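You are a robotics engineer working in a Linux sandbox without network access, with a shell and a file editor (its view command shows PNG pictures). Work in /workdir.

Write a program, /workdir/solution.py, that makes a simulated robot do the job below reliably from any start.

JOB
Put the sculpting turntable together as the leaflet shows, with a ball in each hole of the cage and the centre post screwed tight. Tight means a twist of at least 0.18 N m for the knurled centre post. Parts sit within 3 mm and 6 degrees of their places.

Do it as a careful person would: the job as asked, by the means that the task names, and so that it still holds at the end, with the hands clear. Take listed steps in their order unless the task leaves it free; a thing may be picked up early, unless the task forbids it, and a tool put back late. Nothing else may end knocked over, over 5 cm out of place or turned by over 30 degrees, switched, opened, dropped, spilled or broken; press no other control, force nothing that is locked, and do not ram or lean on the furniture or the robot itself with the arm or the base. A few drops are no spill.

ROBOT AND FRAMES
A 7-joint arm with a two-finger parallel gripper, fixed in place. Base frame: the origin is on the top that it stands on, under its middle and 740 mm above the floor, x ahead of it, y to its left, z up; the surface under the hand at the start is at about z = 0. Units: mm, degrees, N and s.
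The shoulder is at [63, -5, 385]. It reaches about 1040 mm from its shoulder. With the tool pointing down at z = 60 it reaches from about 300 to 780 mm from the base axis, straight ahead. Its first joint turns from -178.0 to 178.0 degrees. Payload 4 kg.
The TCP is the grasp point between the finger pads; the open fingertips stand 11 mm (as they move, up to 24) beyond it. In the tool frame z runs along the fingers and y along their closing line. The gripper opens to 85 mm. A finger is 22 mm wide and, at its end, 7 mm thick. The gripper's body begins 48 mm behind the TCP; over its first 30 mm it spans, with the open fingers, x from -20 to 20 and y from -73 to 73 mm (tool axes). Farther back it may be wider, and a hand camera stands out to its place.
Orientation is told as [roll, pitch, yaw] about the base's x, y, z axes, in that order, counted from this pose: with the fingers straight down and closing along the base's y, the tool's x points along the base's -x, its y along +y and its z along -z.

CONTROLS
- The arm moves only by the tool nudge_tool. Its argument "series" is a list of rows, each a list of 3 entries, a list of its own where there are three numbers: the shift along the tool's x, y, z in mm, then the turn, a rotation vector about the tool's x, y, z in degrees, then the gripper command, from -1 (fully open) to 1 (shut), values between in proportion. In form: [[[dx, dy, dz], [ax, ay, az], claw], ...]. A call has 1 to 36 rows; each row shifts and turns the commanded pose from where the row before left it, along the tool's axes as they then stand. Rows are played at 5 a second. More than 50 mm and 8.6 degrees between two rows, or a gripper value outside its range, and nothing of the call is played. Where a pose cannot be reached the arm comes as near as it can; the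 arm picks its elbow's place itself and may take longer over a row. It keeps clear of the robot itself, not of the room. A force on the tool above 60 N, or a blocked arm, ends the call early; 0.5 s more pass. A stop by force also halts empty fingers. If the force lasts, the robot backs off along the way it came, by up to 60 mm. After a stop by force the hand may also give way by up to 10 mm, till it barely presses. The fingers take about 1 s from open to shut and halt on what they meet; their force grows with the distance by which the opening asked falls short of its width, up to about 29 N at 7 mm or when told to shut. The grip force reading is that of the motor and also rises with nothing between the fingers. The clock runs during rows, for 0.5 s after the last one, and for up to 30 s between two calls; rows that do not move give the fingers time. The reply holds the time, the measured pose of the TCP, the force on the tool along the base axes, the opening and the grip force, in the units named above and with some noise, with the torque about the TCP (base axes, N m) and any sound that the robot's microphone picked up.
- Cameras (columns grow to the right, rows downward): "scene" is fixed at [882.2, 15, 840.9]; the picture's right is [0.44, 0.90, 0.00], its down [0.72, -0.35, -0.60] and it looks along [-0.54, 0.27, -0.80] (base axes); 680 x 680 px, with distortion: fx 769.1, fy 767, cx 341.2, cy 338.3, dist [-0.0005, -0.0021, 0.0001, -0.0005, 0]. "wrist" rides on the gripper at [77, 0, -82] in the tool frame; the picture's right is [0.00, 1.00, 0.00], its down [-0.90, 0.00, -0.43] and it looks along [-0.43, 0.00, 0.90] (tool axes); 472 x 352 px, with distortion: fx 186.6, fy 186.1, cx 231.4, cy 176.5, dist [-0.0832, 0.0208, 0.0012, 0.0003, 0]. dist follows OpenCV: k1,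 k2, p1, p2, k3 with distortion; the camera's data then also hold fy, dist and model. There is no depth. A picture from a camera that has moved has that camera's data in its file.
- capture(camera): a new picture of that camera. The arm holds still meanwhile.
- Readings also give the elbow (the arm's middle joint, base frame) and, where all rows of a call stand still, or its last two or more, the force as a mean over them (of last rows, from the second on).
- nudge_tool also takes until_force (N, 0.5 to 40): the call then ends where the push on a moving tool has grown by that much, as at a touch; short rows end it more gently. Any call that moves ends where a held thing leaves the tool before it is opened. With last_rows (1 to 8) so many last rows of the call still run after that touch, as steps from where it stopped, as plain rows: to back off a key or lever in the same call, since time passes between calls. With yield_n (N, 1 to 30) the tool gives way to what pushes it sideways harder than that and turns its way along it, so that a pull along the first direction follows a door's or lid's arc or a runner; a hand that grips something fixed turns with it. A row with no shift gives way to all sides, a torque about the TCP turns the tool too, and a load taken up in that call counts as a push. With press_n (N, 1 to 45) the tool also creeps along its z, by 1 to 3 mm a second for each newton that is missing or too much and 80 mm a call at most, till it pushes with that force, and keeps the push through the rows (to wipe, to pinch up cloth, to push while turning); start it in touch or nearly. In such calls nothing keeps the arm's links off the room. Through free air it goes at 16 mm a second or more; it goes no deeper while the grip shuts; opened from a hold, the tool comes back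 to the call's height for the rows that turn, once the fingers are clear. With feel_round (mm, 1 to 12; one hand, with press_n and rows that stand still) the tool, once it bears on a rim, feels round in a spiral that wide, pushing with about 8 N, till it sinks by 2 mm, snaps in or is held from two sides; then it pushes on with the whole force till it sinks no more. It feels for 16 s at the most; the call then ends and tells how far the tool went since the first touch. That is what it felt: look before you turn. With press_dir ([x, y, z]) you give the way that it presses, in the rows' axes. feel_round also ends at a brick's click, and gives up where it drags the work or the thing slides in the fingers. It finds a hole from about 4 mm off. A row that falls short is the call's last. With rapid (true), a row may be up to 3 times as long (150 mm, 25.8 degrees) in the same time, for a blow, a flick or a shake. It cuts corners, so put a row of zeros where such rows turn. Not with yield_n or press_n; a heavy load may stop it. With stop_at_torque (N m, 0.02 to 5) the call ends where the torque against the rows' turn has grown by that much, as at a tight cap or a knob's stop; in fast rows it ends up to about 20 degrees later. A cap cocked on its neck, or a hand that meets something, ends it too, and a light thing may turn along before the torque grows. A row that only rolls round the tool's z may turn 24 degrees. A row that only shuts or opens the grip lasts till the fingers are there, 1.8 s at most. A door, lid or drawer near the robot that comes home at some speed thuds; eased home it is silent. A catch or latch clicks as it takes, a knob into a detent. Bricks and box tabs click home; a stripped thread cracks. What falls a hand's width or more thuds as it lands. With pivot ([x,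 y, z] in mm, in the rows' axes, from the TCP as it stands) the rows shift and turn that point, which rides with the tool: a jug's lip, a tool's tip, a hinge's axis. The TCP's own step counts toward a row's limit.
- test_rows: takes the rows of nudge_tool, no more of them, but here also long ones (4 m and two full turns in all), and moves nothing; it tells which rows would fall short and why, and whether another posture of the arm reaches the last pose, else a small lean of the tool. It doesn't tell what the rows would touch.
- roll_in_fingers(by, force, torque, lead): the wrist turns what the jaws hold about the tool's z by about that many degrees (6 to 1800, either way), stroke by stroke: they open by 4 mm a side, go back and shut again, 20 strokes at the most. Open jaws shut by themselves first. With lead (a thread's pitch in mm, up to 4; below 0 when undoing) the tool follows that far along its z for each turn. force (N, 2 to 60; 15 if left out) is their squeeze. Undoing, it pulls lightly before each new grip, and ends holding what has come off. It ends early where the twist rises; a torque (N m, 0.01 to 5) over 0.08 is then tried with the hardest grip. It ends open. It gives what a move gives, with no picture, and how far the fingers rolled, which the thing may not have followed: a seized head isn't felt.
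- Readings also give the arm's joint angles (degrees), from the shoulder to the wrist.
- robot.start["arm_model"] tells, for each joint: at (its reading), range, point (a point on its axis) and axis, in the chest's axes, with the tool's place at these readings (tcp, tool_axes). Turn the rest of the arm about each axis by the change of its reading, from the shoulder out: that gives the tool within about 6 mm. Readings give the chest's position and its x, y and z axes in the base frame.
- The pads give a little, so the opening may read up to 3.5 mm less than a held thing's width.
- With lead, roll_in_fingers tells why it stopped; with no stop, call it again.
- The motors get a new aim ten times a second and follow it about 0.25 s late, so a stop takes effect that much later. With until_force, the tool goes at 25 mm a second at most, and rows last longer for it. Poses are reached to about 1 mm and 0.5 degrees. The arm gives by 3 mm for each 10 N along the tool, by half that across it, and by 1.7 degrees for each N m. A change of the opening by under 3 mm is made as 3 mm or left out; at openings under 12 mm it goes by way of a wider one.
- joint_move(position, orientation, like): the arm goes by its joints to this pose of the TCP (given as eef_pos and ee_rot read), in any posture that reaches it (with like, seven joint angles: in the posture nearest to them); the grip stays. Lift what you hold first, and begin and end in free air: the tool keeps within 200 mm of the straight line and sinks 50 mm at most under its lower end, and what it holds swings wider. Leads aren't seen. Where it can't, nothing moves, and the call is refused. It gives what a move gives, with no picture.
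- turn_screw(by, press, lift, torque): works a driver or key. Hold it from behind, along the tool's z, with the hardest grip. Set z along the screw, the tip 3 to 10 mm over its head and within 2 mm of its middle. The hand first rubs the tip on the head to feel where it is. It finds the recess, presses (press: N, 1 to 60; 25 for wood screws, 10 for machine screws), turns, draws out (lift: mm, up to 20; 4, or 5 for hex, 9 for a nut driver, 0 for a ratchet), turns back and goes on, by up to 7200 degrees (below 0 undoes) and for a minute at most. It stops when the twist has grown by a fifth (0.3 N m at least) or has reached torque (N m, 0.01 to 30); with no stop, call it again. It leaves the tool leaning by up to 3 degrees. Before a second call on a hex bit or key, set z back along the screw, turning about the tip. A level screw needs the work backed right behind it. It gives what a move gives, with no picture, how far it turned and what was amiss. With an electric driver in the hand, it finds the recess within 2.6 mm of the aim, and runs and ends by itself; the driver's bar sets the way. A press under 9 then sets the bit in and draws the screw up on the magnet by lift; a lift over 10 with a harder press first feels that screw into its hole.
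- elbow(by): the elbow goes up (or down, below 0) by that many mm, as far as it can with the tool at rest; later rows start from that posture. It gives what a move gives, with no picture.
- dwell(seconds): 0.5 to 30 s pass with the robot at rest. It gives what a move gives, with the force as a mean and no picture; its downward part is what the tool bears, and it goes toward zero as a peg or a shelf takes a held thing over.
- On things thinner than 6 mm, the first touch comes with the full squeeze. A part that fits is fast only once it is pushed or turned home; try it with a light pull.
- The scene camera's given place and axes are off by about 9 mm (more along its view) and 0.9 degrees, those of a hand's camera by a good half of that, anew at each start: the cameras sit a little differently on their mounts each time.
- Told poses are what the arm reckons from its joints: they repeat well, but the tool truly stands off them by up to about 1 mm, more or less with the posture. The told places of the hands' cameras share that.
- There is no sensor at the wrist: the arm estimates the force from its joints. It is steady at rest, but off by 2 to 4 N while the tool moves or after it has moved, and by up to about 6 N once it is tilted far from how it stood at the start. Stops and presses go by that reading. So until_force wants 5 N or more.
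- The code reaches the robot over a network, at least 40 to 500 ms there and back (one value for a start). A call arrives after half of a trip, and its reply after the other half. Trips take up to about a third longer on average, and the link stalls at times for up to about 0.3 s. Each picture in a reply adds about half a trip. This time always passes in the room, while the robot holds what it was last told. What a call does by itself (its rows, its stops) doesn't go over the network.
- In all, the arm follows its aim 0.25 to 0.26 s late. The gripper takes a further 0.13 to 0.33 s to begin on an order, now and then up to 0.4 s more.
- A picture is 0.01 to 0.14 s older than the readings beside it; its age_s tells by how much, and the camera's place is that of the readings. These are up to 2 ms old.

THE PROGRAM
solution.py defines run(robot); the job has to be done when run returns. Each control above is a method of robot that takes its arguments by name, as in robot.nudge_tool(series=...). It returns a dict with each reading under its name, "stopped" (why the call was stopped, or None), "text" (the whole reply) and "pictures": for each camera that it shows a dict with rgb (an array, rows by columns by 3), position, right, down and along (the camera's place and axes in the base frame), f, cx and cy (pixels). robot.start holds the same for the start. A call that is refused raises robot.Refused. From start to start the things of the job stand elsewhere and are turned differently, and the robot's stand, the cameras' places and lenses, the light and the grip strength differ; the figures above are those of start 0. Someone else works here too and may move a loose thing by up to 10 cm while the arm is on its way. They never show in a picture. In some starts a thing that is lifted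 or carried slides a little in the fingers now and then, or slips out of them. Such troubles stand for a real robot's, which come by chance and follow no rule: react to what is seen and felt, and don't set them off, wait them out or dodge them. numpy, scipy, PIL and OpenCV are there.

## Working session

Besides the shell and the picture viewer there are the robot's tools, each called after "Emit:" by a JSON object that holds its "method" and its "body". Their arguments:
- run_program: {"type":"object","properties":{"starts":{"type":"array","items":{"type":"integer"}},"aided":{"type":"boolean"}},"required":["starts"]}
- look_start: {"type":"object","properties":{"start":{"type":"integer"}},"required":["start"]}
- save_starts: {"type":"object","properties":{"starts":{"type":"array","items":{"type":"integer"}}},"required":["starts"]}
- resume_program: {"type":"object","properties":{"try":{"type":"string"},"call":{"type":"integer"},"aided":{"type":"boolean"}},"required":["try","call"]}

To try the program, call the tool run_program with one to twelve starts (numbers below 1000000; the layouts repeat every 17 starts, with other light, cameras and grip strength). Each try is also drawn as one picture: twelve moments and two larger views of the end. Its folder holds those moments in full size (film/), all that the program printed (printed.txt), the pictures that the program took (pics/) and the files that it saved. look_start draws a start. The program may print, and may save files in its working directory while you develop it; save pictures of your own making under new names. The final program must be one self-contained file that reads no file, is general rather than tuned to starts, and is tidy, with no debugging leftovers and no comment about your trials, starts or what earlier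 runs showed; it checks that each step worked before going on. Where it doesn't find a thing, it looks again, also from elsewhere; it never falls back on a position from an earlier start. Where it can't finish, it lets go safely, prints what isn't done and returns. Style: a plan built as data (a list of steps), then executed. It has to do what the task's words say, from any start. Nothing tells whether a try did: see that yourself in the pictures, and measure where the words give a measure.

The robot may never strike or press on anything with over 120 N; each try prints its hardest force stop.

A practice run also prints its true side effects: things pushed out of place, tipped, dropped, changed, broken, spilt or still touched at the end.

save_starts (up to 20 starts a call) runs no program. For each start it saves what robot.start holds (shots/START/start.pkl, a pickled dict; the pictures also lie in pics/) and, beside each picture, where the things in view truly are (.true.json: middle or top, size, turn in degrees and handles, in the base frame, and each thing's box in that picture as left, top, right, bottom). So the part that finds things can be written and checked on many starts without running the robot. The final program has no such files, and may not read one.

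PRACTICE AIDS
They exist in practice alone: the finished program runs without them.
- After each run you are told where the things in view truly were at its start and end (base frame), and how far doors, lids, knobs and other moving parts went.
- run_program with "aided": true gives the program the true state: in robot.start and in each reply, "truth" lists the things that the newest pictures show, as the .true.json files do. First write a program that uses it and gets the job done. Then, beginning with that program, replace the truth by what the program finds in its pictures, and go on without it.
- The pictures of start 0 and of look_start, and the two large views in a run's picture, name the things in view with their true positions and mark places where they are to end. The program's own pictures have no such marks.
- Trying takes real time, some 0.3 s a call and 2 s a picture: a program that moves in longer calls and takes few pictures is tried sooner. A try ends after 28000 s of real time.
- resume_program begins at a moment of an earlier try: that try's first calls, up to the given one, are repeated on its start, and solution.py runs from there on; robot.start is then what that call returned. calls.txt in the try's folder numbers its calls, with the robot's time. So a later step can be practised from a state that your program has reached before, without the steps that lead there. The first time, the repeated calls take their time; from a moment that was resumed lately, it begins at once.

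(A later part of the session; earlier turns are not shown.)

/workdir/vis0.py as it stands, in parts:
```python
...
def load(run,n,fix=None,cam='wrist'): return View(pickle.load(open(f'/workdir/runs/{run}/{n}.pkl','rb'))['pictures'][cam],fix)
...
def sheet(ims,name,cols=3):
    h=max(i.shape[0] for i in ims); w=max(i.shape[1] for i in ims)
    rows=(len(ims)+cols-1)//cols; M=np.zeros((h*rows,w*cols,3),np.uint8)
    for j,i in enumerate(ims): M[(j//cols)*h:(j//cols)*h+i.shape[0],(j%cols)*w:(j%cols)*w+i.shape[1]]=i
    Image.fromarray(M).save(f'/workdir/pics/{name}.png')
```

```bash
cd /workdir && ls && cat src/1_core.py
```

```text
__pycache__
collect.py
dev.py
devlib.py
fix0.npy
geo1.py
geo2.py
geo3.py
lib0.py
pics
pr.sh
runs
shots
solution.py
src
start0
vis0.py
"""Assembles the sculpting turntable: cage, six balls, plate, bush, centre post.

Units are mm, degrees and N; places are in the robot's base frame.
"""
from dataclasses import dataclass, replace

import cv2
import numpy as np
from scipy.optimize import least_squares
from scipy.spatial.transform import Rotation

# The robot.
ARM_AXIS = np.array([60.0, 0.0])
SHOULDER = np.array([60.0, 0.0, 385.0])
WRIST_BACK = 310.0                  # from the TCP to the wrist joint
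WRIST_REACH = (246.0, 722.0)        # from the shoulder to the wrist joint
MAX_TWIST = 145.0                   # how far the hand is turned from the middle of its range
FULL_OPEN = 85.2
UP = np.array([0.0, 0.0, 1.0])


class Trouble(Exception):
    """A step did not work out; it may be tried again."""


class Lost(Trouble):
    """The part is no longer between the fingers."""


# ---------------------------------------------------------------- geometry

def wrap(angle):
    return (angle + 180.0) % 360.0 - 180.0


def unit(angle):
    """The level unit vector at this heading."""
    a = np.radians(angle)
    return np.stack([np.cos(a), np.sin(a), np.zeros_like(a)], -1)


def heading(vector):
    return float(np.degrees(np.arctan2(vector[1], vector[0])))


def at(point, z):
    return np.array([point[0], point[1], z], float)


def gap(a, b):
    """The distance of two points as seen from above."""
    return float(np.hypot(a[0] - b[0], a[1] - b[1]))


def turn(axis, angle):
    return Rotation.from_euler(axis, angle, degrees=True).as_matrix()


def bearing(point):
    return heading(point[:2] - ARM_AXIS)


def yaw_for(point, twist):
    """The yaw that the hand has over this point when it is twisted by so much."""
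    return wrap(bearing(point) + twist - 180.0)


def tip_reach(opening):
    """How far the fingertips stand beyond the TCP."""
    return -32.0 + np.sqrt(56.4 ** 2 - (opening / 2 - 6.0) ** 2)


@dataclass
class Pose:
    """A pose of the TCP: fingers down, turned by yaw, then leaned about their closing line."""
    p: np.ndarray
    yaw: float
    lean: float = 0.0

    @property
    def axes(self):
        return turn("z", self.yaw) @ np.diag([-1.0, 1.0, -1.0]) @ turn("y", self.lean)

    @property
    def twist(self):
        return wrap(180.0 + self.yaw - bearing(self.p))

    @property
    def reachable(self):
        wrist = self.p - WRIST_BACK * self.axes[:, 2]
        return (WRIST_REACH[0] <= np.linalg.norm(wrist - SHOULDER) <= WRIST_REACH[1]
                and abs(self.twist) <= MAX_TWIST)

    def shifted(self, by):
        return replace(self, p=self.p + by)

    def level(self, z):
        return replace(self, p=at(self.p, z))


# ---------------------------------------------------------------- the arm

class Arm:
    """Moves the hand by poses and keeps its newest readings."""

    def __init__(self, robot):
        self.robot = robot
        self.state = robot.start
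        self.asked = FULL_OPEN          # the opening asked of the fingers
        self.load = None                # the width of what they hold
        self.aim_p, self.aim_axes = self.p, self.axes

    @property
    def p(self):
        return np.array(self.state["eef_pos"], float)

    @property
    def axes(self):
        return turn("xyz", self.state["ee_rot"]) @ np.diag([-1.0, 1.0, -1.0])

    @property
    def opening(self):
        return self.state["opening"]

    @property
    def claw(self):
        return float(np.clip(1.0 - 2.0 * self.asked / FULL_OPEN, -1.0, 1.0))

    @property
    def pose(self):
        """The commanded pose, as near as the readings tell it."""
        x, y, z = self.aim_axes.T
        return Pose(self.aim_p.copy(), wrap(heading(y) - 90.0),
                    float(np.degrees(np.arctan2(x[2], -z[2]))))

    def take_reply(self, reply, in_free_air=False):
        """Notes a reply. In free air the readings only trim the commanded pose: they scatter."""
        self.state = reply
        share = 0.4 if in_free_air and not reply["stopped"] else 1.0
        off = Rotation.from_matrix(self.aim_axes.T @ self.axes).as_rotvec()
        self.aim_p = self.aim_p + share * (self.p - self.aim_p)
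        self.aim_axes = self.aim_axes @ Rotation.from_rotvec(share * off).as_matrix()
        DEV.reply(self)  #dev
        if self.load is not None and self.opening < 0.6 * self.load:
            self.load = None
            raise Lost("the part slipped out of the fingers")
        return reply["stopped"]

    def path(self, goal, speed):
        """Poses from here to the goal, five a second, swinging round the arm's own axis."""
        here = self.pose
        last_joint = self.state["joint angles"][6]
        ends = np.array([[gap(q.p, ARM_AXIS), bearing(q.p), q.p[2], q.twist, q.lean]
                         for q in (here, goal)])
        ends[0, 3] = last_joint + wrap(ends[0, 3] - last_joint)
        span = ends[1] - ends[0]
        length = np.linalg.norm([span[0], np.radians(span[1]) * ends[:, 0].max(), span[2]])
        angle = np.hypot(span[1] + span[3], span[4])
        count = int(np.ceil(max(5.0 * length / speed, angle / min(8.0, 3.0 + speed / 30), 1)))
        steps = np.ones(count) if count < 4 else np.r_[0.3, 0.7, np.ones(count - 2), 0.7, 0.3]
        poses = []
        for share in np.cumsum(steps) / steps.sum():
            radius, swing, z, twist, lean = ends[0] + share * span
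            poses.append(Pose(at(ARM_AXIS, z) + radius * unit(swing), swing + twist - 180.0, lean))
        return poses

    def rows(self, poses):
        p, axes, rows = self.aim_p, self.aim_axes, []
        for pose in poses:
            spin = Rotation.from_matrix(axes.T @ pose.axes).as_rotvec(degrees=True)
            rows.append([(axes.T @ (pose.p - p)).tolist(), spin.tolist(), self.claw])
            p, axes = pose.p, pose.axes
        return rows

    def play(self, poses, **options):
        """Runs through the poses; returns why the arm stopped early, or None."""
        for first in range(0, len(poses), 36):
            batch = poses[first:first + 36]
            reply = self.robot.nudge_tool(series=self.rows(batch), **options)
            self.aim_p, self.aim_axes = batch[-1].p, batch[-1].axes
            if self.take_reply(reply, gap(batch[-1].p, reply["eef_pos"]) < 3.0):
                return reply["stopped"]
        return None

    def move(self, goal, speed=220.0):
        """Goes to a pose through free air."""
        for _ in range(3):
            stopped = self.play(self.path(goal, speed))
            askew = Rotation.from_matrix(self.axes.T @ goal.axes).magnitude()
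            if np.linalg.norm(self.p - goal.p) < 3.0 and askew < 0.04:
                return
            if stopped and "force" in stopped:
                break
        raise Trouble(f"the hand did not get to {goal.p.round()}: {stopped}")

    def settle(self, goal, within=0.45):
        """Trims the hand's place over a target."""
        for _ in range(4):
            if gap(self.p, goal.p) <= within:
                return
            self.play([goal])

    def feel(self, goal, speed=12.0, force=7.0):
        """Goes toward a pose till something is touched; returns how much of the way is left."""
        left = np.inf
        while True:
            stopped = self.play(self.path(goal, speed), until_force=force)
            before, left = left, float(np.linalg.norm(goal.p - self.p))
            if not stopped or left < 1.5 or before - left < 1.0:
                return left

    def fingers(self, opening):
        self.load, self.asked = None, opening
        self.play([self.pose])
        if opening > 0 and abs(self.opening - opening) > 4.0:
            self.take_reply(self.robot.dwell(seconds=1.0), True)

    def grip(self, width, slack=3.0):
        """Shuts the fingers on something of this width."""
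        self.fingers(0.0)
        if abs(self.opening - width) > slack:
            self.take_reply(self.robot.dwell(seconds=0.5), True)
        if abs(self.opening - width) > slack:
            raise Trouble(f"the fingers closed on {self.opening} mm, not on {width} mm")
        self.load = width


# ---------------------------------------------------------------- pictures

class View:
    """A picture and its camera. mount corrects the camera's told place: a shift and a turn."""

    def __init__(self, picture, mount=np.zeros(6), hand=None):
        self.lens = picture
        self.image = cv2.GaussianBlur(picture["rgb"].astype(np.float32), (0, 0), 0.7)
        u, _, vt = np.linalg.svd(np.array([picture[k] for k in ("right", "down", "along")]).T)
        self.told = np.array(picture["position"], float), u @ vt
        self.hand = hand
        self.remount(mount)
        self.clear = np.zeros(self.image.shape[:2], np.uint8)
        self.clear[3:-3, 3:-3] = 1
        if hand:
            self.hide_hand(*hand)

    def remount(self, mount):
        origin, axes = self.told
        self.origin = origin + axes @ mount[:3]
        self.axes = axes @ Rotation.from_rotvec(mount[3:], degrees=True).as_matrix()

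    def project(self, points):
        lens = self.lens
        local = (np.asarray(points, float) - self.origin) @ self.axes
        depth = np.maximum(local[..., 2], 0.4 * np.hypot(local[..., 0], local[..., 1]) + 1e-6)
        x, y = local[..., 0] / depth, local[..., 1] / depth
        k1, k2, p1, p2, k3 = lens.get("dist", np.zeros(5))
        r2 = x * x + y * y
        bulge = 1 + r2 * (k1 + r2 * (k2 + r2 * k3))
        u = x * bulge + 2 * p1 * x * y + p2 * (r2 + 2 * x * x)
        v = y * bulge + p1 * (r2 + 2 * y * y) + 2 * p2 * x * y
        return np.stack([lens["f"] * u + lens["cx"], lens.get("fy", lens["f"]) * v + lens["cy"]], -1)

    def hide(self, points, margin=2):
        """Leaves out the part of the picture that a convex body with these corners covers."""
        hull = cv2.convexHull(np.round(self.project(points)).astype(np.int32))
        cv2.fillConvexPoly(self.clear, hull, 0)
        cv2.polylines(self.clear, [hull], True, 0, 2 * margin)

    def hide_hand(self, p, axes, opening):
        half, tip = opening / 2, tip_reach(opening)
        pad = [(11, half, tip), (11, half + 8, tip), (11, half, tip - 38), (11, half + 16, tip - 38)]
        link = [(14, half - 2, tip - 38), (14, half + 32, tip - 34), (20, 0, -58), (20, 72, -70)]
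        for outline in (pad, link):
            for side in (-1, 1):
                corners = [(front * x, side * y, z) for x, y, z in outline for front in (-1, 1)]
                self.hide(p + np.array(corners) @ axes.T)
        self.clear[290:] = 0

    def colours(self, pixels):
        pixels = pixels.astype(np.float32)
        return cv2.remap(self.image, pixels[..., 0], pixels[..., 1], cv2.INTER_CUBIC,
                         borderMode=cv2.BORDER_REPLICATE)

    def shows(self, pixels):
        column, row = np.round(pixels).astype(int).reshape(-1, 2).T
        rows, columns = self.clear.shape
        seen = self.clear[np.clip(row, 0, rows - 1), np.clip(column, 0, columns - 1)]
        return seen.reshape(pixels.shape[:-1]) > 0
```

```bash
cd /workdir && cat collect.py dev.py vis0.py lib0.py pr.sh && ls runs runs/011_start1 && nproc && free -g
```

```text
def run(robot):
    arm=Arm(robot); T={}
    def upd(r):
        for t in r['truth']:
            n=t['name'].split()[-1]
            if n!='ball' or 'ball' not in T: T[n]=t
    upd(robot.start)
    def look(name,pose):
        arm.move(pose); r=robot.capture(camera='wrist'); upd(r)
        DEV.view(name,r,View(r['pictures']['wrist'],hand=(arm.p,arm.axes,arm.opening)),np.zeros(6))
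    b=T['board']; f=at(b['centre'],0); X=unit(b['yaw']); Y=unit(b['yaw']+90)
    def over(c,z,tw,back=0):
        yaw=yaw_for(c,tw); return Pose(at(c,z)+back*unit(yaw),yaw)
    arm.move(arm.pose.level(310)) if abs(arm.pose.twist)<145 else None
    s=np.sign(arm.state['joint angles'][6])
    for k,tw in enumerate((120,40,-40,-120)): look(f'high{k}',over(f,300,s*tw,30))
    for k,tw in enumerate((-120,-40,40,120)): look(f'low{k}',over(f,125,s*tw,30))
    for n,z,op in (('ball',75,34),('plate',75,62),('bush',70,64),('cage',70,54)):
        c=at(T[n]['centre'],0); arm.fingers(op)
        arm.move(over(c,130,50)); look(n,over(c,z,50)); arm.move(over(c,130,50))
    arm.fingers(85)
    for k,x in enumerate((-250,0,250)):
        c=f+x*X+Y*(40 if x<0 else 0); c=at(ARM_AXIS,0)+unit(bearing(c))*np.clip(gap(c,ARM_AXIS),300,640); look(f'out{k}',over(c,220,0,20))
    c=at(T['post']['centre'],0); arm.move(over(c,220,0))
    for k,tw in enumerate((-50,50)): look(f'post{k}',over(c,85,tw,25))
import pickle,numpy as np
class Dev:
    n=0; truth={}; verbose=True; log=None
    def reply(s,arm):
        l=arm.state
        if s.log is None: s.log=open('moves.txt','w')
        s.n+=1
        print(l['clock'],l['eef_pos'],l['ee_rot'],'F',l['contact_force'],'Tz',l['torque'][2],'op',l['opening'],'q',np.round(l['joint angles']).astype(int).tolist(),(l['stopped'] or '')[:70],[(k,v) for k,v in l.items() if 'sound' in k or 'hear' in k or 'micro' in k] or '',file=s.log,flush=True)
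    def note(s,*a):
        if s.log is None: s.log=open('moves.txt','w')
        print('#',*a,file=s.log,flush=True)
    k=0
    def view(s,name,reply,view,mount):
        s.k+=1
        pickle.dump(dict(pic=view.lens,hand=view.hand,mount=np.array(mount),truth=reply.get('truth')),open(f'v{s.k:03d}_{name}.pkl','wb'))
        s.note('view',s.k,name,*[f"{t['name'].split()[-1]}{t['centre']}/{t['yaw']:.0f}/{t['tilt']}" for t in reply.get('truth') or [] if name.split('_')[0] in t['name']])
DEV=Dev()
import numpy as np, cv2, pickle
from scipy.spatial.transform import Rotation as Rot
from scipy.optimize import least_squares
from scipy.ndimage import map_coordinates, gaussian_filter
from PIL import Image
class View:
    def __init__(s,pic,fix=None):
        s.pic=pic; s.rgb=pic['rgb']
        u,_,vt=np.linalg.svd(np.array([pic['right'],pic['down'],pic['along']],float).T)
        s.R0=u@vt; s.C0=np.array(pic['position'],float)
        s.img=cv2.GaussianBlur(s.rgb.astype(np.float32),(0,0),0.7)
        s.set(np.zeros(6) if fix is None else fix)
    def set(s,fix):
        s.R=s.R0@Rot.from_rotvec(fix[3:6],degrees=True).as_matrix(); s.C=s.C0+s.R0@fix[:3]
    def project(s,P):
        p=s.pic; d=(np.asarray(P,float)-s.C)@s.R
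        z=np.maximum(d[...,2],1e-3); x=d[...,0]/z; y=d[...,1]/z
        k1,k2,p1,p2,k3=p['dist']; r2=x*x+y*y; g=1+r2*(k1+r2*(k2+r2*k3))
        return np.stack([p['f']*(x*g+2*p1*x*y+p2*(r2+2*x*x))+p['cx'],p['fy']*(y*g+p1*(r2+2*y*y)+2*p2*x*y)+p['cy']],-1)
    def ray(s,uv):
        p=s.pic
        K=np.array([[p['f'],0,p['cx']],[0,p['fy'],p['cy']],[0,0,1]])
        q=cv2.undistortPointsIter(np.asarray(uv,float).reshape(-1,1,2),K,np.array(p['dist'],float),None,None,(3,30,1e-9)).reshape(-1,2)
        d=np.c_[q,np.ones(len(q))]@s.R.T
        return d/np.linalg.norm(d,axis=1,keepdims=True)
    def onplane(s,uv,z):
        d=s.ray(uv); return s.C+d*((z-s.C[2])/d[:,2])[:,None]
    def sample(s,uv):
        uv=uv.astype(np.float32); return cv2.remap(s.img,uv[...,0],uv[...,1],cv2.INTER_CUBIC,borderMode=cv2.BORDER_REPLICATE)
    def top(s,c,half,z,res=0.25):
        g=np.arange(-half,half+1e-6,res); X,Y=np.meshgrid(c[0]+g,c[1]-g)
        uv=s.project(np.stack([X,Y,np.full_like(X,z)],-1)).astype(np.float32)
        return cv2.remap(s.rgb,uv[...,0],uv[...,1],cv2.INTER_CUBIC)
def circle(c,r,z,a):
    return np.stack([c[0]+r*np.cos(a),c[1]+r*np.sin(a),z+0*a],-1)
def edges(v,P,T,w):
    uv=v.project(P); t=v.project(P+0.1*T)-uv; n=np.c_[t[:,1],-t[:,0]]; n/=np.linalg.norm(n,axis=1,keepdims=True)
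    s=np.arange(-w-.5,w+.51,.25)
    pr=v.sample(uv[:,None]+s[None,:,None]*n[:,None])
    g=np.linalg.norm(pr[:,4:]-pr[:,:-4],axis=2); s=s[2:-2]
    k=g.argmax(1); i=np.arange(len(k)); ok=(k>0)&(k<len(s)-1)&(g[i,k]>8)
    k=np.clip(k,1,len(s)-2); a,b,c=g[i,k-1],g[i,k],g[i,k+1]
    off=s[k]+.25*.5*(a-c)/np.minimum(a-2*b+c,-1e-6)
    ok&=(uv[:,0]>3)&(uv[:,0]<v.rgb.shape[1]-4)&(uv[:,1]>3)&(uv[:,1]<v.rgb.shape[0]-4)
    return uv+off[:,None]*n,n,ok
def load(run,n,fix=None,cam='wrist'): return View(pickle.load(open(f'/workdir/runs/{run}/{n}.pkl','rb'))['pictures'][cam],fix)
def zoom(v,pts,box=None,k=4):
    allp=np.vstack([v.project(p) for p in pts])
    l,t=np.maximum(allp.min(0)-12,0).astype(int); r,b=(allp.max(0)+12).astype(int)
    if box: l,t,r,b=box
    M=np.array([[1/k,0,l],[0,1/k,t]])
    im=cv2.warpAffine(v.rgb,M,(int((r-l)*k),int((b-t)*k)),flags=cv2.INTER_CUBIC|cv2.WARP_INVERSE_MAP)
    for q in allp: cv2.circle(im,(int(round((q[0]-l)*k*8)),int(round((q[1]-t)*k*8))),8,(255,0,0),-1,cv2.LINE_AA,3)
    return im
def sheet(ims,name,cols=3):
    h=max(i.shape[0] for i in ims); w=max(i.shape[1] for i in ims)
    rows=(len(ims)+cols-1)//cols; M=np.zeros((h*rows,w*cols,3),np.uint8)
    for j,i in enumerate(ims): M[(j//cols)*h:(j//cols)*h+i.shape[0],(j%cols)*w:(j%cols)*w+i.shape[1]]=i
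    Image.fromarray(M).save(f'/workdir/pics/{name}.png')
import pickle,json,numpy as np,cv2
from PIL import Image
def proj(p,P):
    P=np.asarray(P,float); d=P-np.asarray(p['position'])
    z=d@np.asarray(p['along']); x=d@np.asarray(p['right'])/z; y=d@np.asarray(p['down'])/z
    k1,k2,p1,p2,k3=p['dist']; r2=x*x+y*y; g=1+k1*r2+k2*r2*r2+k3*r2**3
    xd=x*g+2*p1*x*y+p2*(r2+2*x*x); yd=y*g+p1*(r2+2*y*y)+2*p2*x*y
    return np.stack([p['f']*xd+p['cx'],p['fy']*yd+p['cy']],-1)
def start(i): return pickle.load(open(f'/workdir/shots/{i}/start.pkl','rb'))
#!/bin/bash
d=$(ls -d runs/* | tail -1); [ -n "$1" ] && d=$(ls -d runs/$1* | tail -1)
sed -e 's/ q \[[^]]*\]//' -e 's/the force on the tool changed.*/TOUCH/' -e 's/ \[\]$//' $d/printed.txt | cut -c1-${2:-170}
runs:
002_start0
003_start0
004_start0
005_start0
006_start0
007_start0
008_start0
009_start0
010_start0
011_start1
011_start10
011_start11
011_start12
011_start13
011_start16
011_start3
011_start4
011_start5
011_start6
011_start7

runs/011_start1:
calls.txt
film
film.png
moves.txt
pics
printed.txt
solution.py
v001_high0.pkl
v002_high1.pkl
v003_high2.pkl
v004_high3.pkl
v005_low0.pkl
v006_low1.pkl
v007_low2.pkl
v008_low3.pkl
v009_ball.pkl
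v010_plate.pkl
v011_bush.pkl
v012_cage.pkl
v013_out0.pkl
v014_out1.pkl
v015_out2.pkl
v016_post0.pkl
v017_post1.pkl
2
               total        used        free      shared  buff/cache   available
Mem:               3           0           3           0           0           3
Swap:              0           0           0
```

```bash
cd /workdir && cat geo1.py geo3.py && cat shots/0/pics/000_scene.true.json | head -c 3000; echo; cat runs/011_start7/moves.txt | cut -c1-200
```

```text
from vis0 import *
run='002_start0'
V={n:load(run,n) for n in ['foot0','foot60','foot120','foot180','cage','bush','plate','balls','grip1','post']}
a=np.linspace(0,2*np.pi,90,endpoint=False)
names=['zb','rb','zp','rp','zc','rc','rh','Rh','zf','rf']
g0=np.array([34.5,26,32,72,19,62.5,10.2,46,34,62.])
def model(g,n,v):
    zb,rb,zp,rp,zc,rc,rh,Rh,zf,rf=g
    out=[]
    def add(c,r,z,side=None,a=a):
        P=circle(c,r,z,a); T=np.stack([-np.sin(a),np.cos(a),0*a],-1)
        d=V[n].C0[:2]-c; f=(np.cos(a)*d[0]+np.sin(a)*d[1])
        m=np.ones(len(a),bool)
        if side=='far': m=f<r*.6
        out.append((P[m],T[m]))
    if n in('foot0','foot60','foot120','foot180','bush'): add(np.array([298,437]),rb,zb,'far' if n=='bush' else None)
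    if n in('plate','balls'): add(np.array([569,381]),rp,zp)
    if n in('cage','foot0'):
        add(np.array([195,273]),rc,zc,'far')
        for k in range(6): add(np.array([195+Rh*np.cos(k*np.pi/3),273+Rh*np.sin(k*np.pi/3)]),rh,zc,None,a[::4])
    if n in('foot0','foot60','foot120','foot180','grip1','cage'): add(np.array([380,318]),rf,zf)
    return out
x=np.r_[np.zeros(6),g0]
for w in (9,6,4,2.5,2,1.5):
    obs={}
    for n,v in V.items():
        v.set(x[:6]); m=model(x[6:],n,v)
        if m: obs[n]=edges(v,np.vstack([p for p,t in m]),np.vstack([t for p,t in m]),w)
    def res(x):
        r=[]
        for n,(q,nn,ok) in obs.items():
            v=V[n]; v.set(x[:6]); P=np.vstack([p for p,t in model(np.r_[x[6:]],n,v)])
            if len(P)!=len(q): P=np.resize(P,(len(q),3))
            r.append((((v.project(P)-q)*nn).sum(1))[ok&(q[:,1]<205)])
        return np.concatenate(r+[(x[6:]-g0)*np.array([10,.1,10,.1,.1,.1,.1,.1,.1,.1])*(10 if w>5 else 1)])
    s=least_squares(res,x,loss='cauchy',f_scale=w/5); x=s.x
    print(w,x[:6].round(2),dict(zip(names,x[6:].round(2).tolist())),np.median(abs(s.fun)))
np.save('fix0.npy',x[:6])
ims=[]
for n in ['foot0','cage','bush','plate','grip1','foot180']:
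    v=V[n]; v.set(x[:6]); ims.append(zoom(v,[p for p,t in model(x[6:],n,v)],(100,20,440,240) if n!='grip1' else (132,20,472,240),k=2))
sheet(ims,'a')
from vis0 import *
fix=np.load('fix0.npy')
V=[load('007_start0',f'post{k}',fix) for k in range(5)]
def contour(x,C):
    c=x[:3]; h,t=np.radians(x[3:5]); rh,hh,rp,s1,rt,L=x[5:]
    a=np.array([np.sin(t)*np.cos(h),np.sin(t)*np.sin(h),np.cos(t)]); b=c-35*a
    d=C-b; d=d-a*(d@a); D=np.linalg.norm(d); u=d/D; w=np.cross(a,u)
    P=[];T=[]
    for sg in (1,-1):
        for s0,s2,r0,r2,n in ((1,hh-1,rh,rh,6),(hh+12,s1,rp,rp,14),(s1+1,L-1,rp,rt,4)):
            s=np.linspace(s0,s2,n); r=np.linspace(r0,r2,n)
            P.append(b+s[:,None]*a+r[:,None]*(sg*w*np.sqrt(1-(r0/D)**2)+u*r0/D)); T.append(np.tile(a,(n,1)))
    g=np.linspace(-1.2,1.2,16)[:,None]
    for s,r in ((0,rh),(hh,rh)):
        P.append(b+s*a+r*(np.cos(g)*u+np.sin(g)*w)); T.append(-np.sin(g)*u+np.cos(g)*w)
    P.append(np.array([b+L*a]*3)); T.append(np.array([w]*3))
    return np.vstack(P),np.vstack(T)
x=np.array([115,451,23,-24,100,16,14,5,60,3.3,70.]); x0=x.copy()
for w in (4,3,2,2,1.5):
    obs=[edges(v,*contour(x,v.C),w) for v in V]
    f=lambda x:np.concatenate([((v.project(contour(x,v.C)[0])-q)*n).sum(1)[ok] for v,(q,n,ok) in zip(V,obs)]+[(x-x0)[5:]*.2])
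    s=least_squares(f,x,loss='cauchy',f_scale=w/4); x=s.x; print(x.round(2),np.median(abs(s.fun)))
sheet([zoom(v,[contour(x,v.C)[0]],k=4) for v in V[:4]],'a',4)
{"time_s": 0.0, "things": [{"name": "white ball cage", "centre": [195.0, 273.0, 20.0], "size": [124.0, 126.0, 16.0], "yaw": 0.0, "tilt": 0, "foot_top_z": [12.0, 28.0], "box": [255, 247, 343, 316]}, {"name": "steel ball", "centre": [515.0, 218.0, 31.0], "size": [19.0, 19.0, 19.0], "yaw": 0.0, "tilt": 0, "foot_top_z": [21.0, 40.0], "box": [355, 462, 371, 478]}, {"name": "steel ball", "centre": [560.0, 218.0, 31.0], "size": [19.0, 19.0, 19.0], "yaw": 0.0, "tilt": 0, "foot_top_z": [21.0, 40.0], "box": [372, 494, 389, 511]}, {"name": "steel ball", "centre": [605.0, 218.0, 31.0], "size": [19.0, 19.0, 19.0], "yaw": 0.0, "tilt": 0, "foot_top_z": [21.0, 40.0], "box": [390, 528, 408, 545]}, {"name": "steel ball", "centre": [515.0, 268.0, 31.0], "size": [19.0, 19.0, 19.0], "yaw": 0.0, "tilt": 0, "foot_top_z": [21.0, 40.0], "box": [392, 446, 409, 462]}, {"name": "steel ball", "centre": [560.0, 268.0, 31.0], "size": [19.0, 19.0, 19.0], "yaw": 0.0, "tilt": 0, "foot_top_z": [21.0, 40.0], "box": [411, 477, 427, 494]}, {"name": "steel ball", "centre": [605.0, 268.0, 31.0], "size": [19.0, 19.0, 19.0], "yaw": 0.0, "tilt": 0, "foot_top_z": [21.0, 40.0], "box": [430, 509, 447, 527]}, {"name": "aluminium turntable plate", "centre": [569.0, 381.0, 22.0], "size": [144.0, 144.0, 20.0], "yaw": -15.0, "tilt": 0, "foot_top_z": [12.0, 32.0], "box": [443, 403, 567, 517]}, {"name": "bronze bush", "centre": [298.0, 437.0, 23.0], "size": [52.0, 52.0, 22.0], "yaw": -4.0, "tilt": 0, "foot_top_z": [12.0, 35.0], "box": [416, 270, 454, 303]}, {"name": "knurled centre post", "centre": [113.0, 447.0, 23.0], "size": [32.0, 32.0, 70.0], "yaw": -20.0, "tilt":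 102, "foot_top_z": [0.0, 46.0], "box": [369, 180, 390, 224]}, {"name": "blue turntable foot", "centre": [380.0, 318.0, 48.0], "size": [136.0, 136.0, 72.0], "yaw": 0.0, "tilt": 0, "foot_top_z": [12.0, 84.0], "box": [334, 317, 438, 408]}, {"name": "turntable parts board", "centre": [380.0, 318.0, 12.0], "size": [620.0, 300.0, 24.0], "yaw": 0.0, "tilt": 0, "foot_top_z": [0.0, 24.0], "box": [202, 193, 623, 634]}, {"name": "turntable leaflet", "centre": [380.0, 585.0, 133.0], "size": [420.0, 193.0, 265.0], "yaw": 0.0, "tilt": 0, "foot_top_z": [0.0, 265.0], "box": [421, 52, 685, 446]}]}
0.9 [392.5, -376.0, 310.6] [0.0, 0.0, 0.0] F [0.0, 0.6, 0.0] Tz 0.03 op 85.2 q [-46, 31, 4, 83, -2, 66, -130]  
2.3 [297.9, -431.9, 299.5] [0.1, 0.1, -4.0] F [0.3, 2.0, -0.3] Tz 0.03 op 85.2 q [-57, 30, 7, 86, -4, 64, -119]  
# view 1 high0
6.0 [275.5, -401.6, 299.9] [0.1, 0.2, 75.8] F [0.3, 1.4, 0.2] Tz -0.14 op 85.2 q [-71, 26, -14, 94, 7, 61, -49]  
# view 2 high1
9.8 [240.1, -418.1, 299.8] [0.0, 0.1, 155.7] F [-0.3, -0.2, -0.8] Tz 0.11 op 85.2 q [-88, 30, -32, 93, 17, 62, 27]  
# view 3 high2
13.7 [250.9, -454.6, 300.0] [0.1, 0.1, -124.4] F [0.4, 0.3, 0.0] Tz 0.0 op 85.2 q [-97, 40, -52, 85, 33, 71, 96]  
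# view 4 high3
16.1 [250.7, -454.1, 124.6] [0.0, 0.2, -124.5] F [0.9, 1.0, 0.4] Tz 0.1 op 85.2 q [-92, 54, -41, 96, 45, 49, 87]  
# view 5 low0
19.9 [240.9, -417.3, 125.3] [-0.1, 0.0, 156.1] F [1.0, 0.4, -0.2] Tz -0.01 op 85.2 q [-80, 44, -21, 104, 25, 36, 21]  
# view 6 low1
23.7 [275.1, -400.7, 125.2] [-0.2, 0.0, 75.9] F [0.3, -0.2, 0.4] Tz -0.16 op 85.2 q [-62, 42, 0, 105, -1, 33, -41]  
# view 7 low2
27.5 [298.3, -431.6, 124.9] [-0.1, 0.1, -4.5] F [0.0, 0.0, 0.9] Tz -0.11 op 85.2 q [-47, 46, 22, 97, -25, 41, -102]  
# view 8 low3
29.7 [298.0, -431.6, 124.9] [-0.1, 0.1, -4.4] F [0.0, 0.0, 0.8] Tz -0.1 op 33.6 q [-47, 46, 22, 97, -24, 41, -102]  
34.9 [168.5, -565.7, 129.7] [0.1, -0.1, 151.0] F [0.3, 1.0, 0.7] Tz -0.03 op 33.6 q [-89, 55, -19, 77, 20, 52, 36]  
36.1 [168.4, -565.0, 75.2] [0.1, -0.2, 150.9] F [-0.2, -0.6, 0.1] Tz 0.03 op 33.6 q [-88, 60, -17, 77, 21, 46, 35]  
# view 9 ball cage[129.0, -242.0, 20.0]/-98/0 ball[168.0, -565.0, 31.0]/-90/0 ball[168.0, -610.0, 31.0]/-90/0 ball[168.0, -655.0, 31.0]/-90/0 ball[218.0, -565.0, 31.0]/-90/0 ball[218.0, -610.0, 31.0]/
37.8 [167.2, -564.8, 130.1] [0.1, -0.1, 150.9] F [-0.7, 1.0, -2.1] Tz -0.02 op 33.6 q [-89, 54, -19, 77, 19, 52, 37]  
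39.4 [167.6, -565.4, 130.3] [0.1, -0.1, 150.9] F [-0.6, 0.9, -1.4] Tz -0.02 op 62.4 q [-89, 54, -19, 77, 19, 52, 37]  
42.3 [332.9, -636.2, 131.4] [-0.2, 0.3, 163.1] F [0.5, 0.5, -0.5] Tz -0.1 op 62.4 q [-73, 70, -21, 38, 20, 74, 42]  
44.3 [333.6, -634.8, 74.8] [0.0, -0.1, 163.1] F [-0.3, 1.1, 0.3] Tz -0.08 op 62.4 q [-72, 75, -20, 39, 21, 68, 42]  
# view 10 plate plate[333.0, -635.0, 22.0]/-90/0
46.0 [333.3, -634.7, 129.6] [0.0, 0.0, 163.5] F [0.3, 0.5, -1.1] Tz 0.0 op 62.4 q [-72, 70, -20, 39, 20, 73, 43]  
47.0 [333.4, -634.7, 129.8] [0.0, 0.0, 163.5] F [0.8, 0.1, -1.4] Tz 0.06 op 62.4 q [-72, 70, -20, 39, 20, 73, 43]  
50.2 [374.6, -265.7, 130.3] [0.0, -0.2, -170.5] F [-0.4, -0.1, 0.1] Tz -0.06 op 62.4 q [-56, 41, -23, 112, 29, 33, 23]  
51.4 [375.8, -266.2, 69.0] [-0.2, -0.2, -170.0] F [-0.7, 0.5, -0.1] Tz 0.05 op 62.4 q [-52, 49, -17, 113, 33, 24, 20]  
# view 11 bush bush[375.0, -266.0, 23.0]/-139/0
53.2 [375.1, -266.0, 130.1] [0.0, 0.0, -170.0] F [-0.1, -0.2, 0.5] Tz -0.12 op 62.4 q [-56, 41, -23, 112, 29, 32, 23]  
54.6 [375.1, -265.9, 130.0] [0.1, 0.4, -170.0] F [-0.3, 0.4, 1.0] Tz -0.02 op 54.3 q [-56, 41, -23, 113, 29, 32, 24]  
57.3 [128.9, -241.9, 129.9] [0.0, 0.3, 155.7] F [-0.4, 0.1, 0.8] Tz -0.19 op 54.3 q [-82, 30, -9, 142, 30, 9, 20]  
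58.4 [128.6, -241.6, 69.4] [-0.2, 0.1, 155.8] F [0.2, 0.1, 0.7] Tz 0.06 op 54.3 q [-71, 43, 6, 144, 32, -8, 19]  
# view 12 cage cage[129.0, -242.0, 20.0]/-98/0
60.2 [129.0, -241.8, 130.6] [0.1, -0.3, 155.8] F [0.9, 1.7, 0.2] Tz -0.04 op 54.3 q [-81, 30, -9, 142, 30, 10, 19]  
61.8 [129.0, -241.8, 130.4] [0.0, -0.3, 155.8] F [1.0, 1.6, 0.1] Tz -0.04 op 85.2 q [-81, 30, -9, 142, 30, 10, 19]  
64.2 [292.6, -167.7, 220.0] [0.4, 0.0, 144.1] F [-0.8, -0.9, 0.0] Tz -0.11 op 85.2 q [-54, 17, -22, 130, 12, 35, -13]  
# view 13 out0
67.3 [259.2, -411.9, 219.3] [-0.2, -0.1, 115.9] F [0.8, 0.8, 0.1] Tz -0.03 op 85.2 q [-72, 33, -11, 100, 8, 48, -7]  
# view 14 out1
70.0 [241.3, -592.2, 219.7] [0.1, 0.0, 107.3] F [-1.1, 1.2, -1.1] Tz 0.05 op 85.2 q [-76, 52, -6, 61, 5, 68, -3]  
# view 15 out2
74.6 [377.9, -125.0, 220.6] [-0.1, 0.3, 158.4] F [0.5, 0.2, -0.4] Tz -0.03 op 85.2 q [-39, 22, -22, 121, 14, 38, -14]  
77.2 [369.4, -102.1, 84.8] [0.1, 0.1, 108.3] F [0.1, 1.5, 1.0] Tz 0.01 op 85.2 q [-19, 41, -1, 130, 6, 10, -59]  
# view 16 post0
81.5 [355.8, -137.3, 85.2] [0.2, 0.0, -151.4] F [0.1, 1.5, 0.0] Tz -0.03 op 85.2 q [-39, 42, -18, 129, 53, 16, 1]  
# view 17 post1
```

```bash
cd /workdir && cat > t0.py <<'E'
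import pickle,glob,numpy as np
from vis0 import sheet
ims=[pickle.load(open(f,'rb'))['pic']['rgb'] for f in sorted(glob.glob('runs/011_start1/v*.pkl'))]
sheet(ims[:1]+ims[2:3]+ims[4:5]+ims[6:7]+ims[8:17:1][:8],'a',4)
E
python3 t0.py
```

```text
(no output)
```

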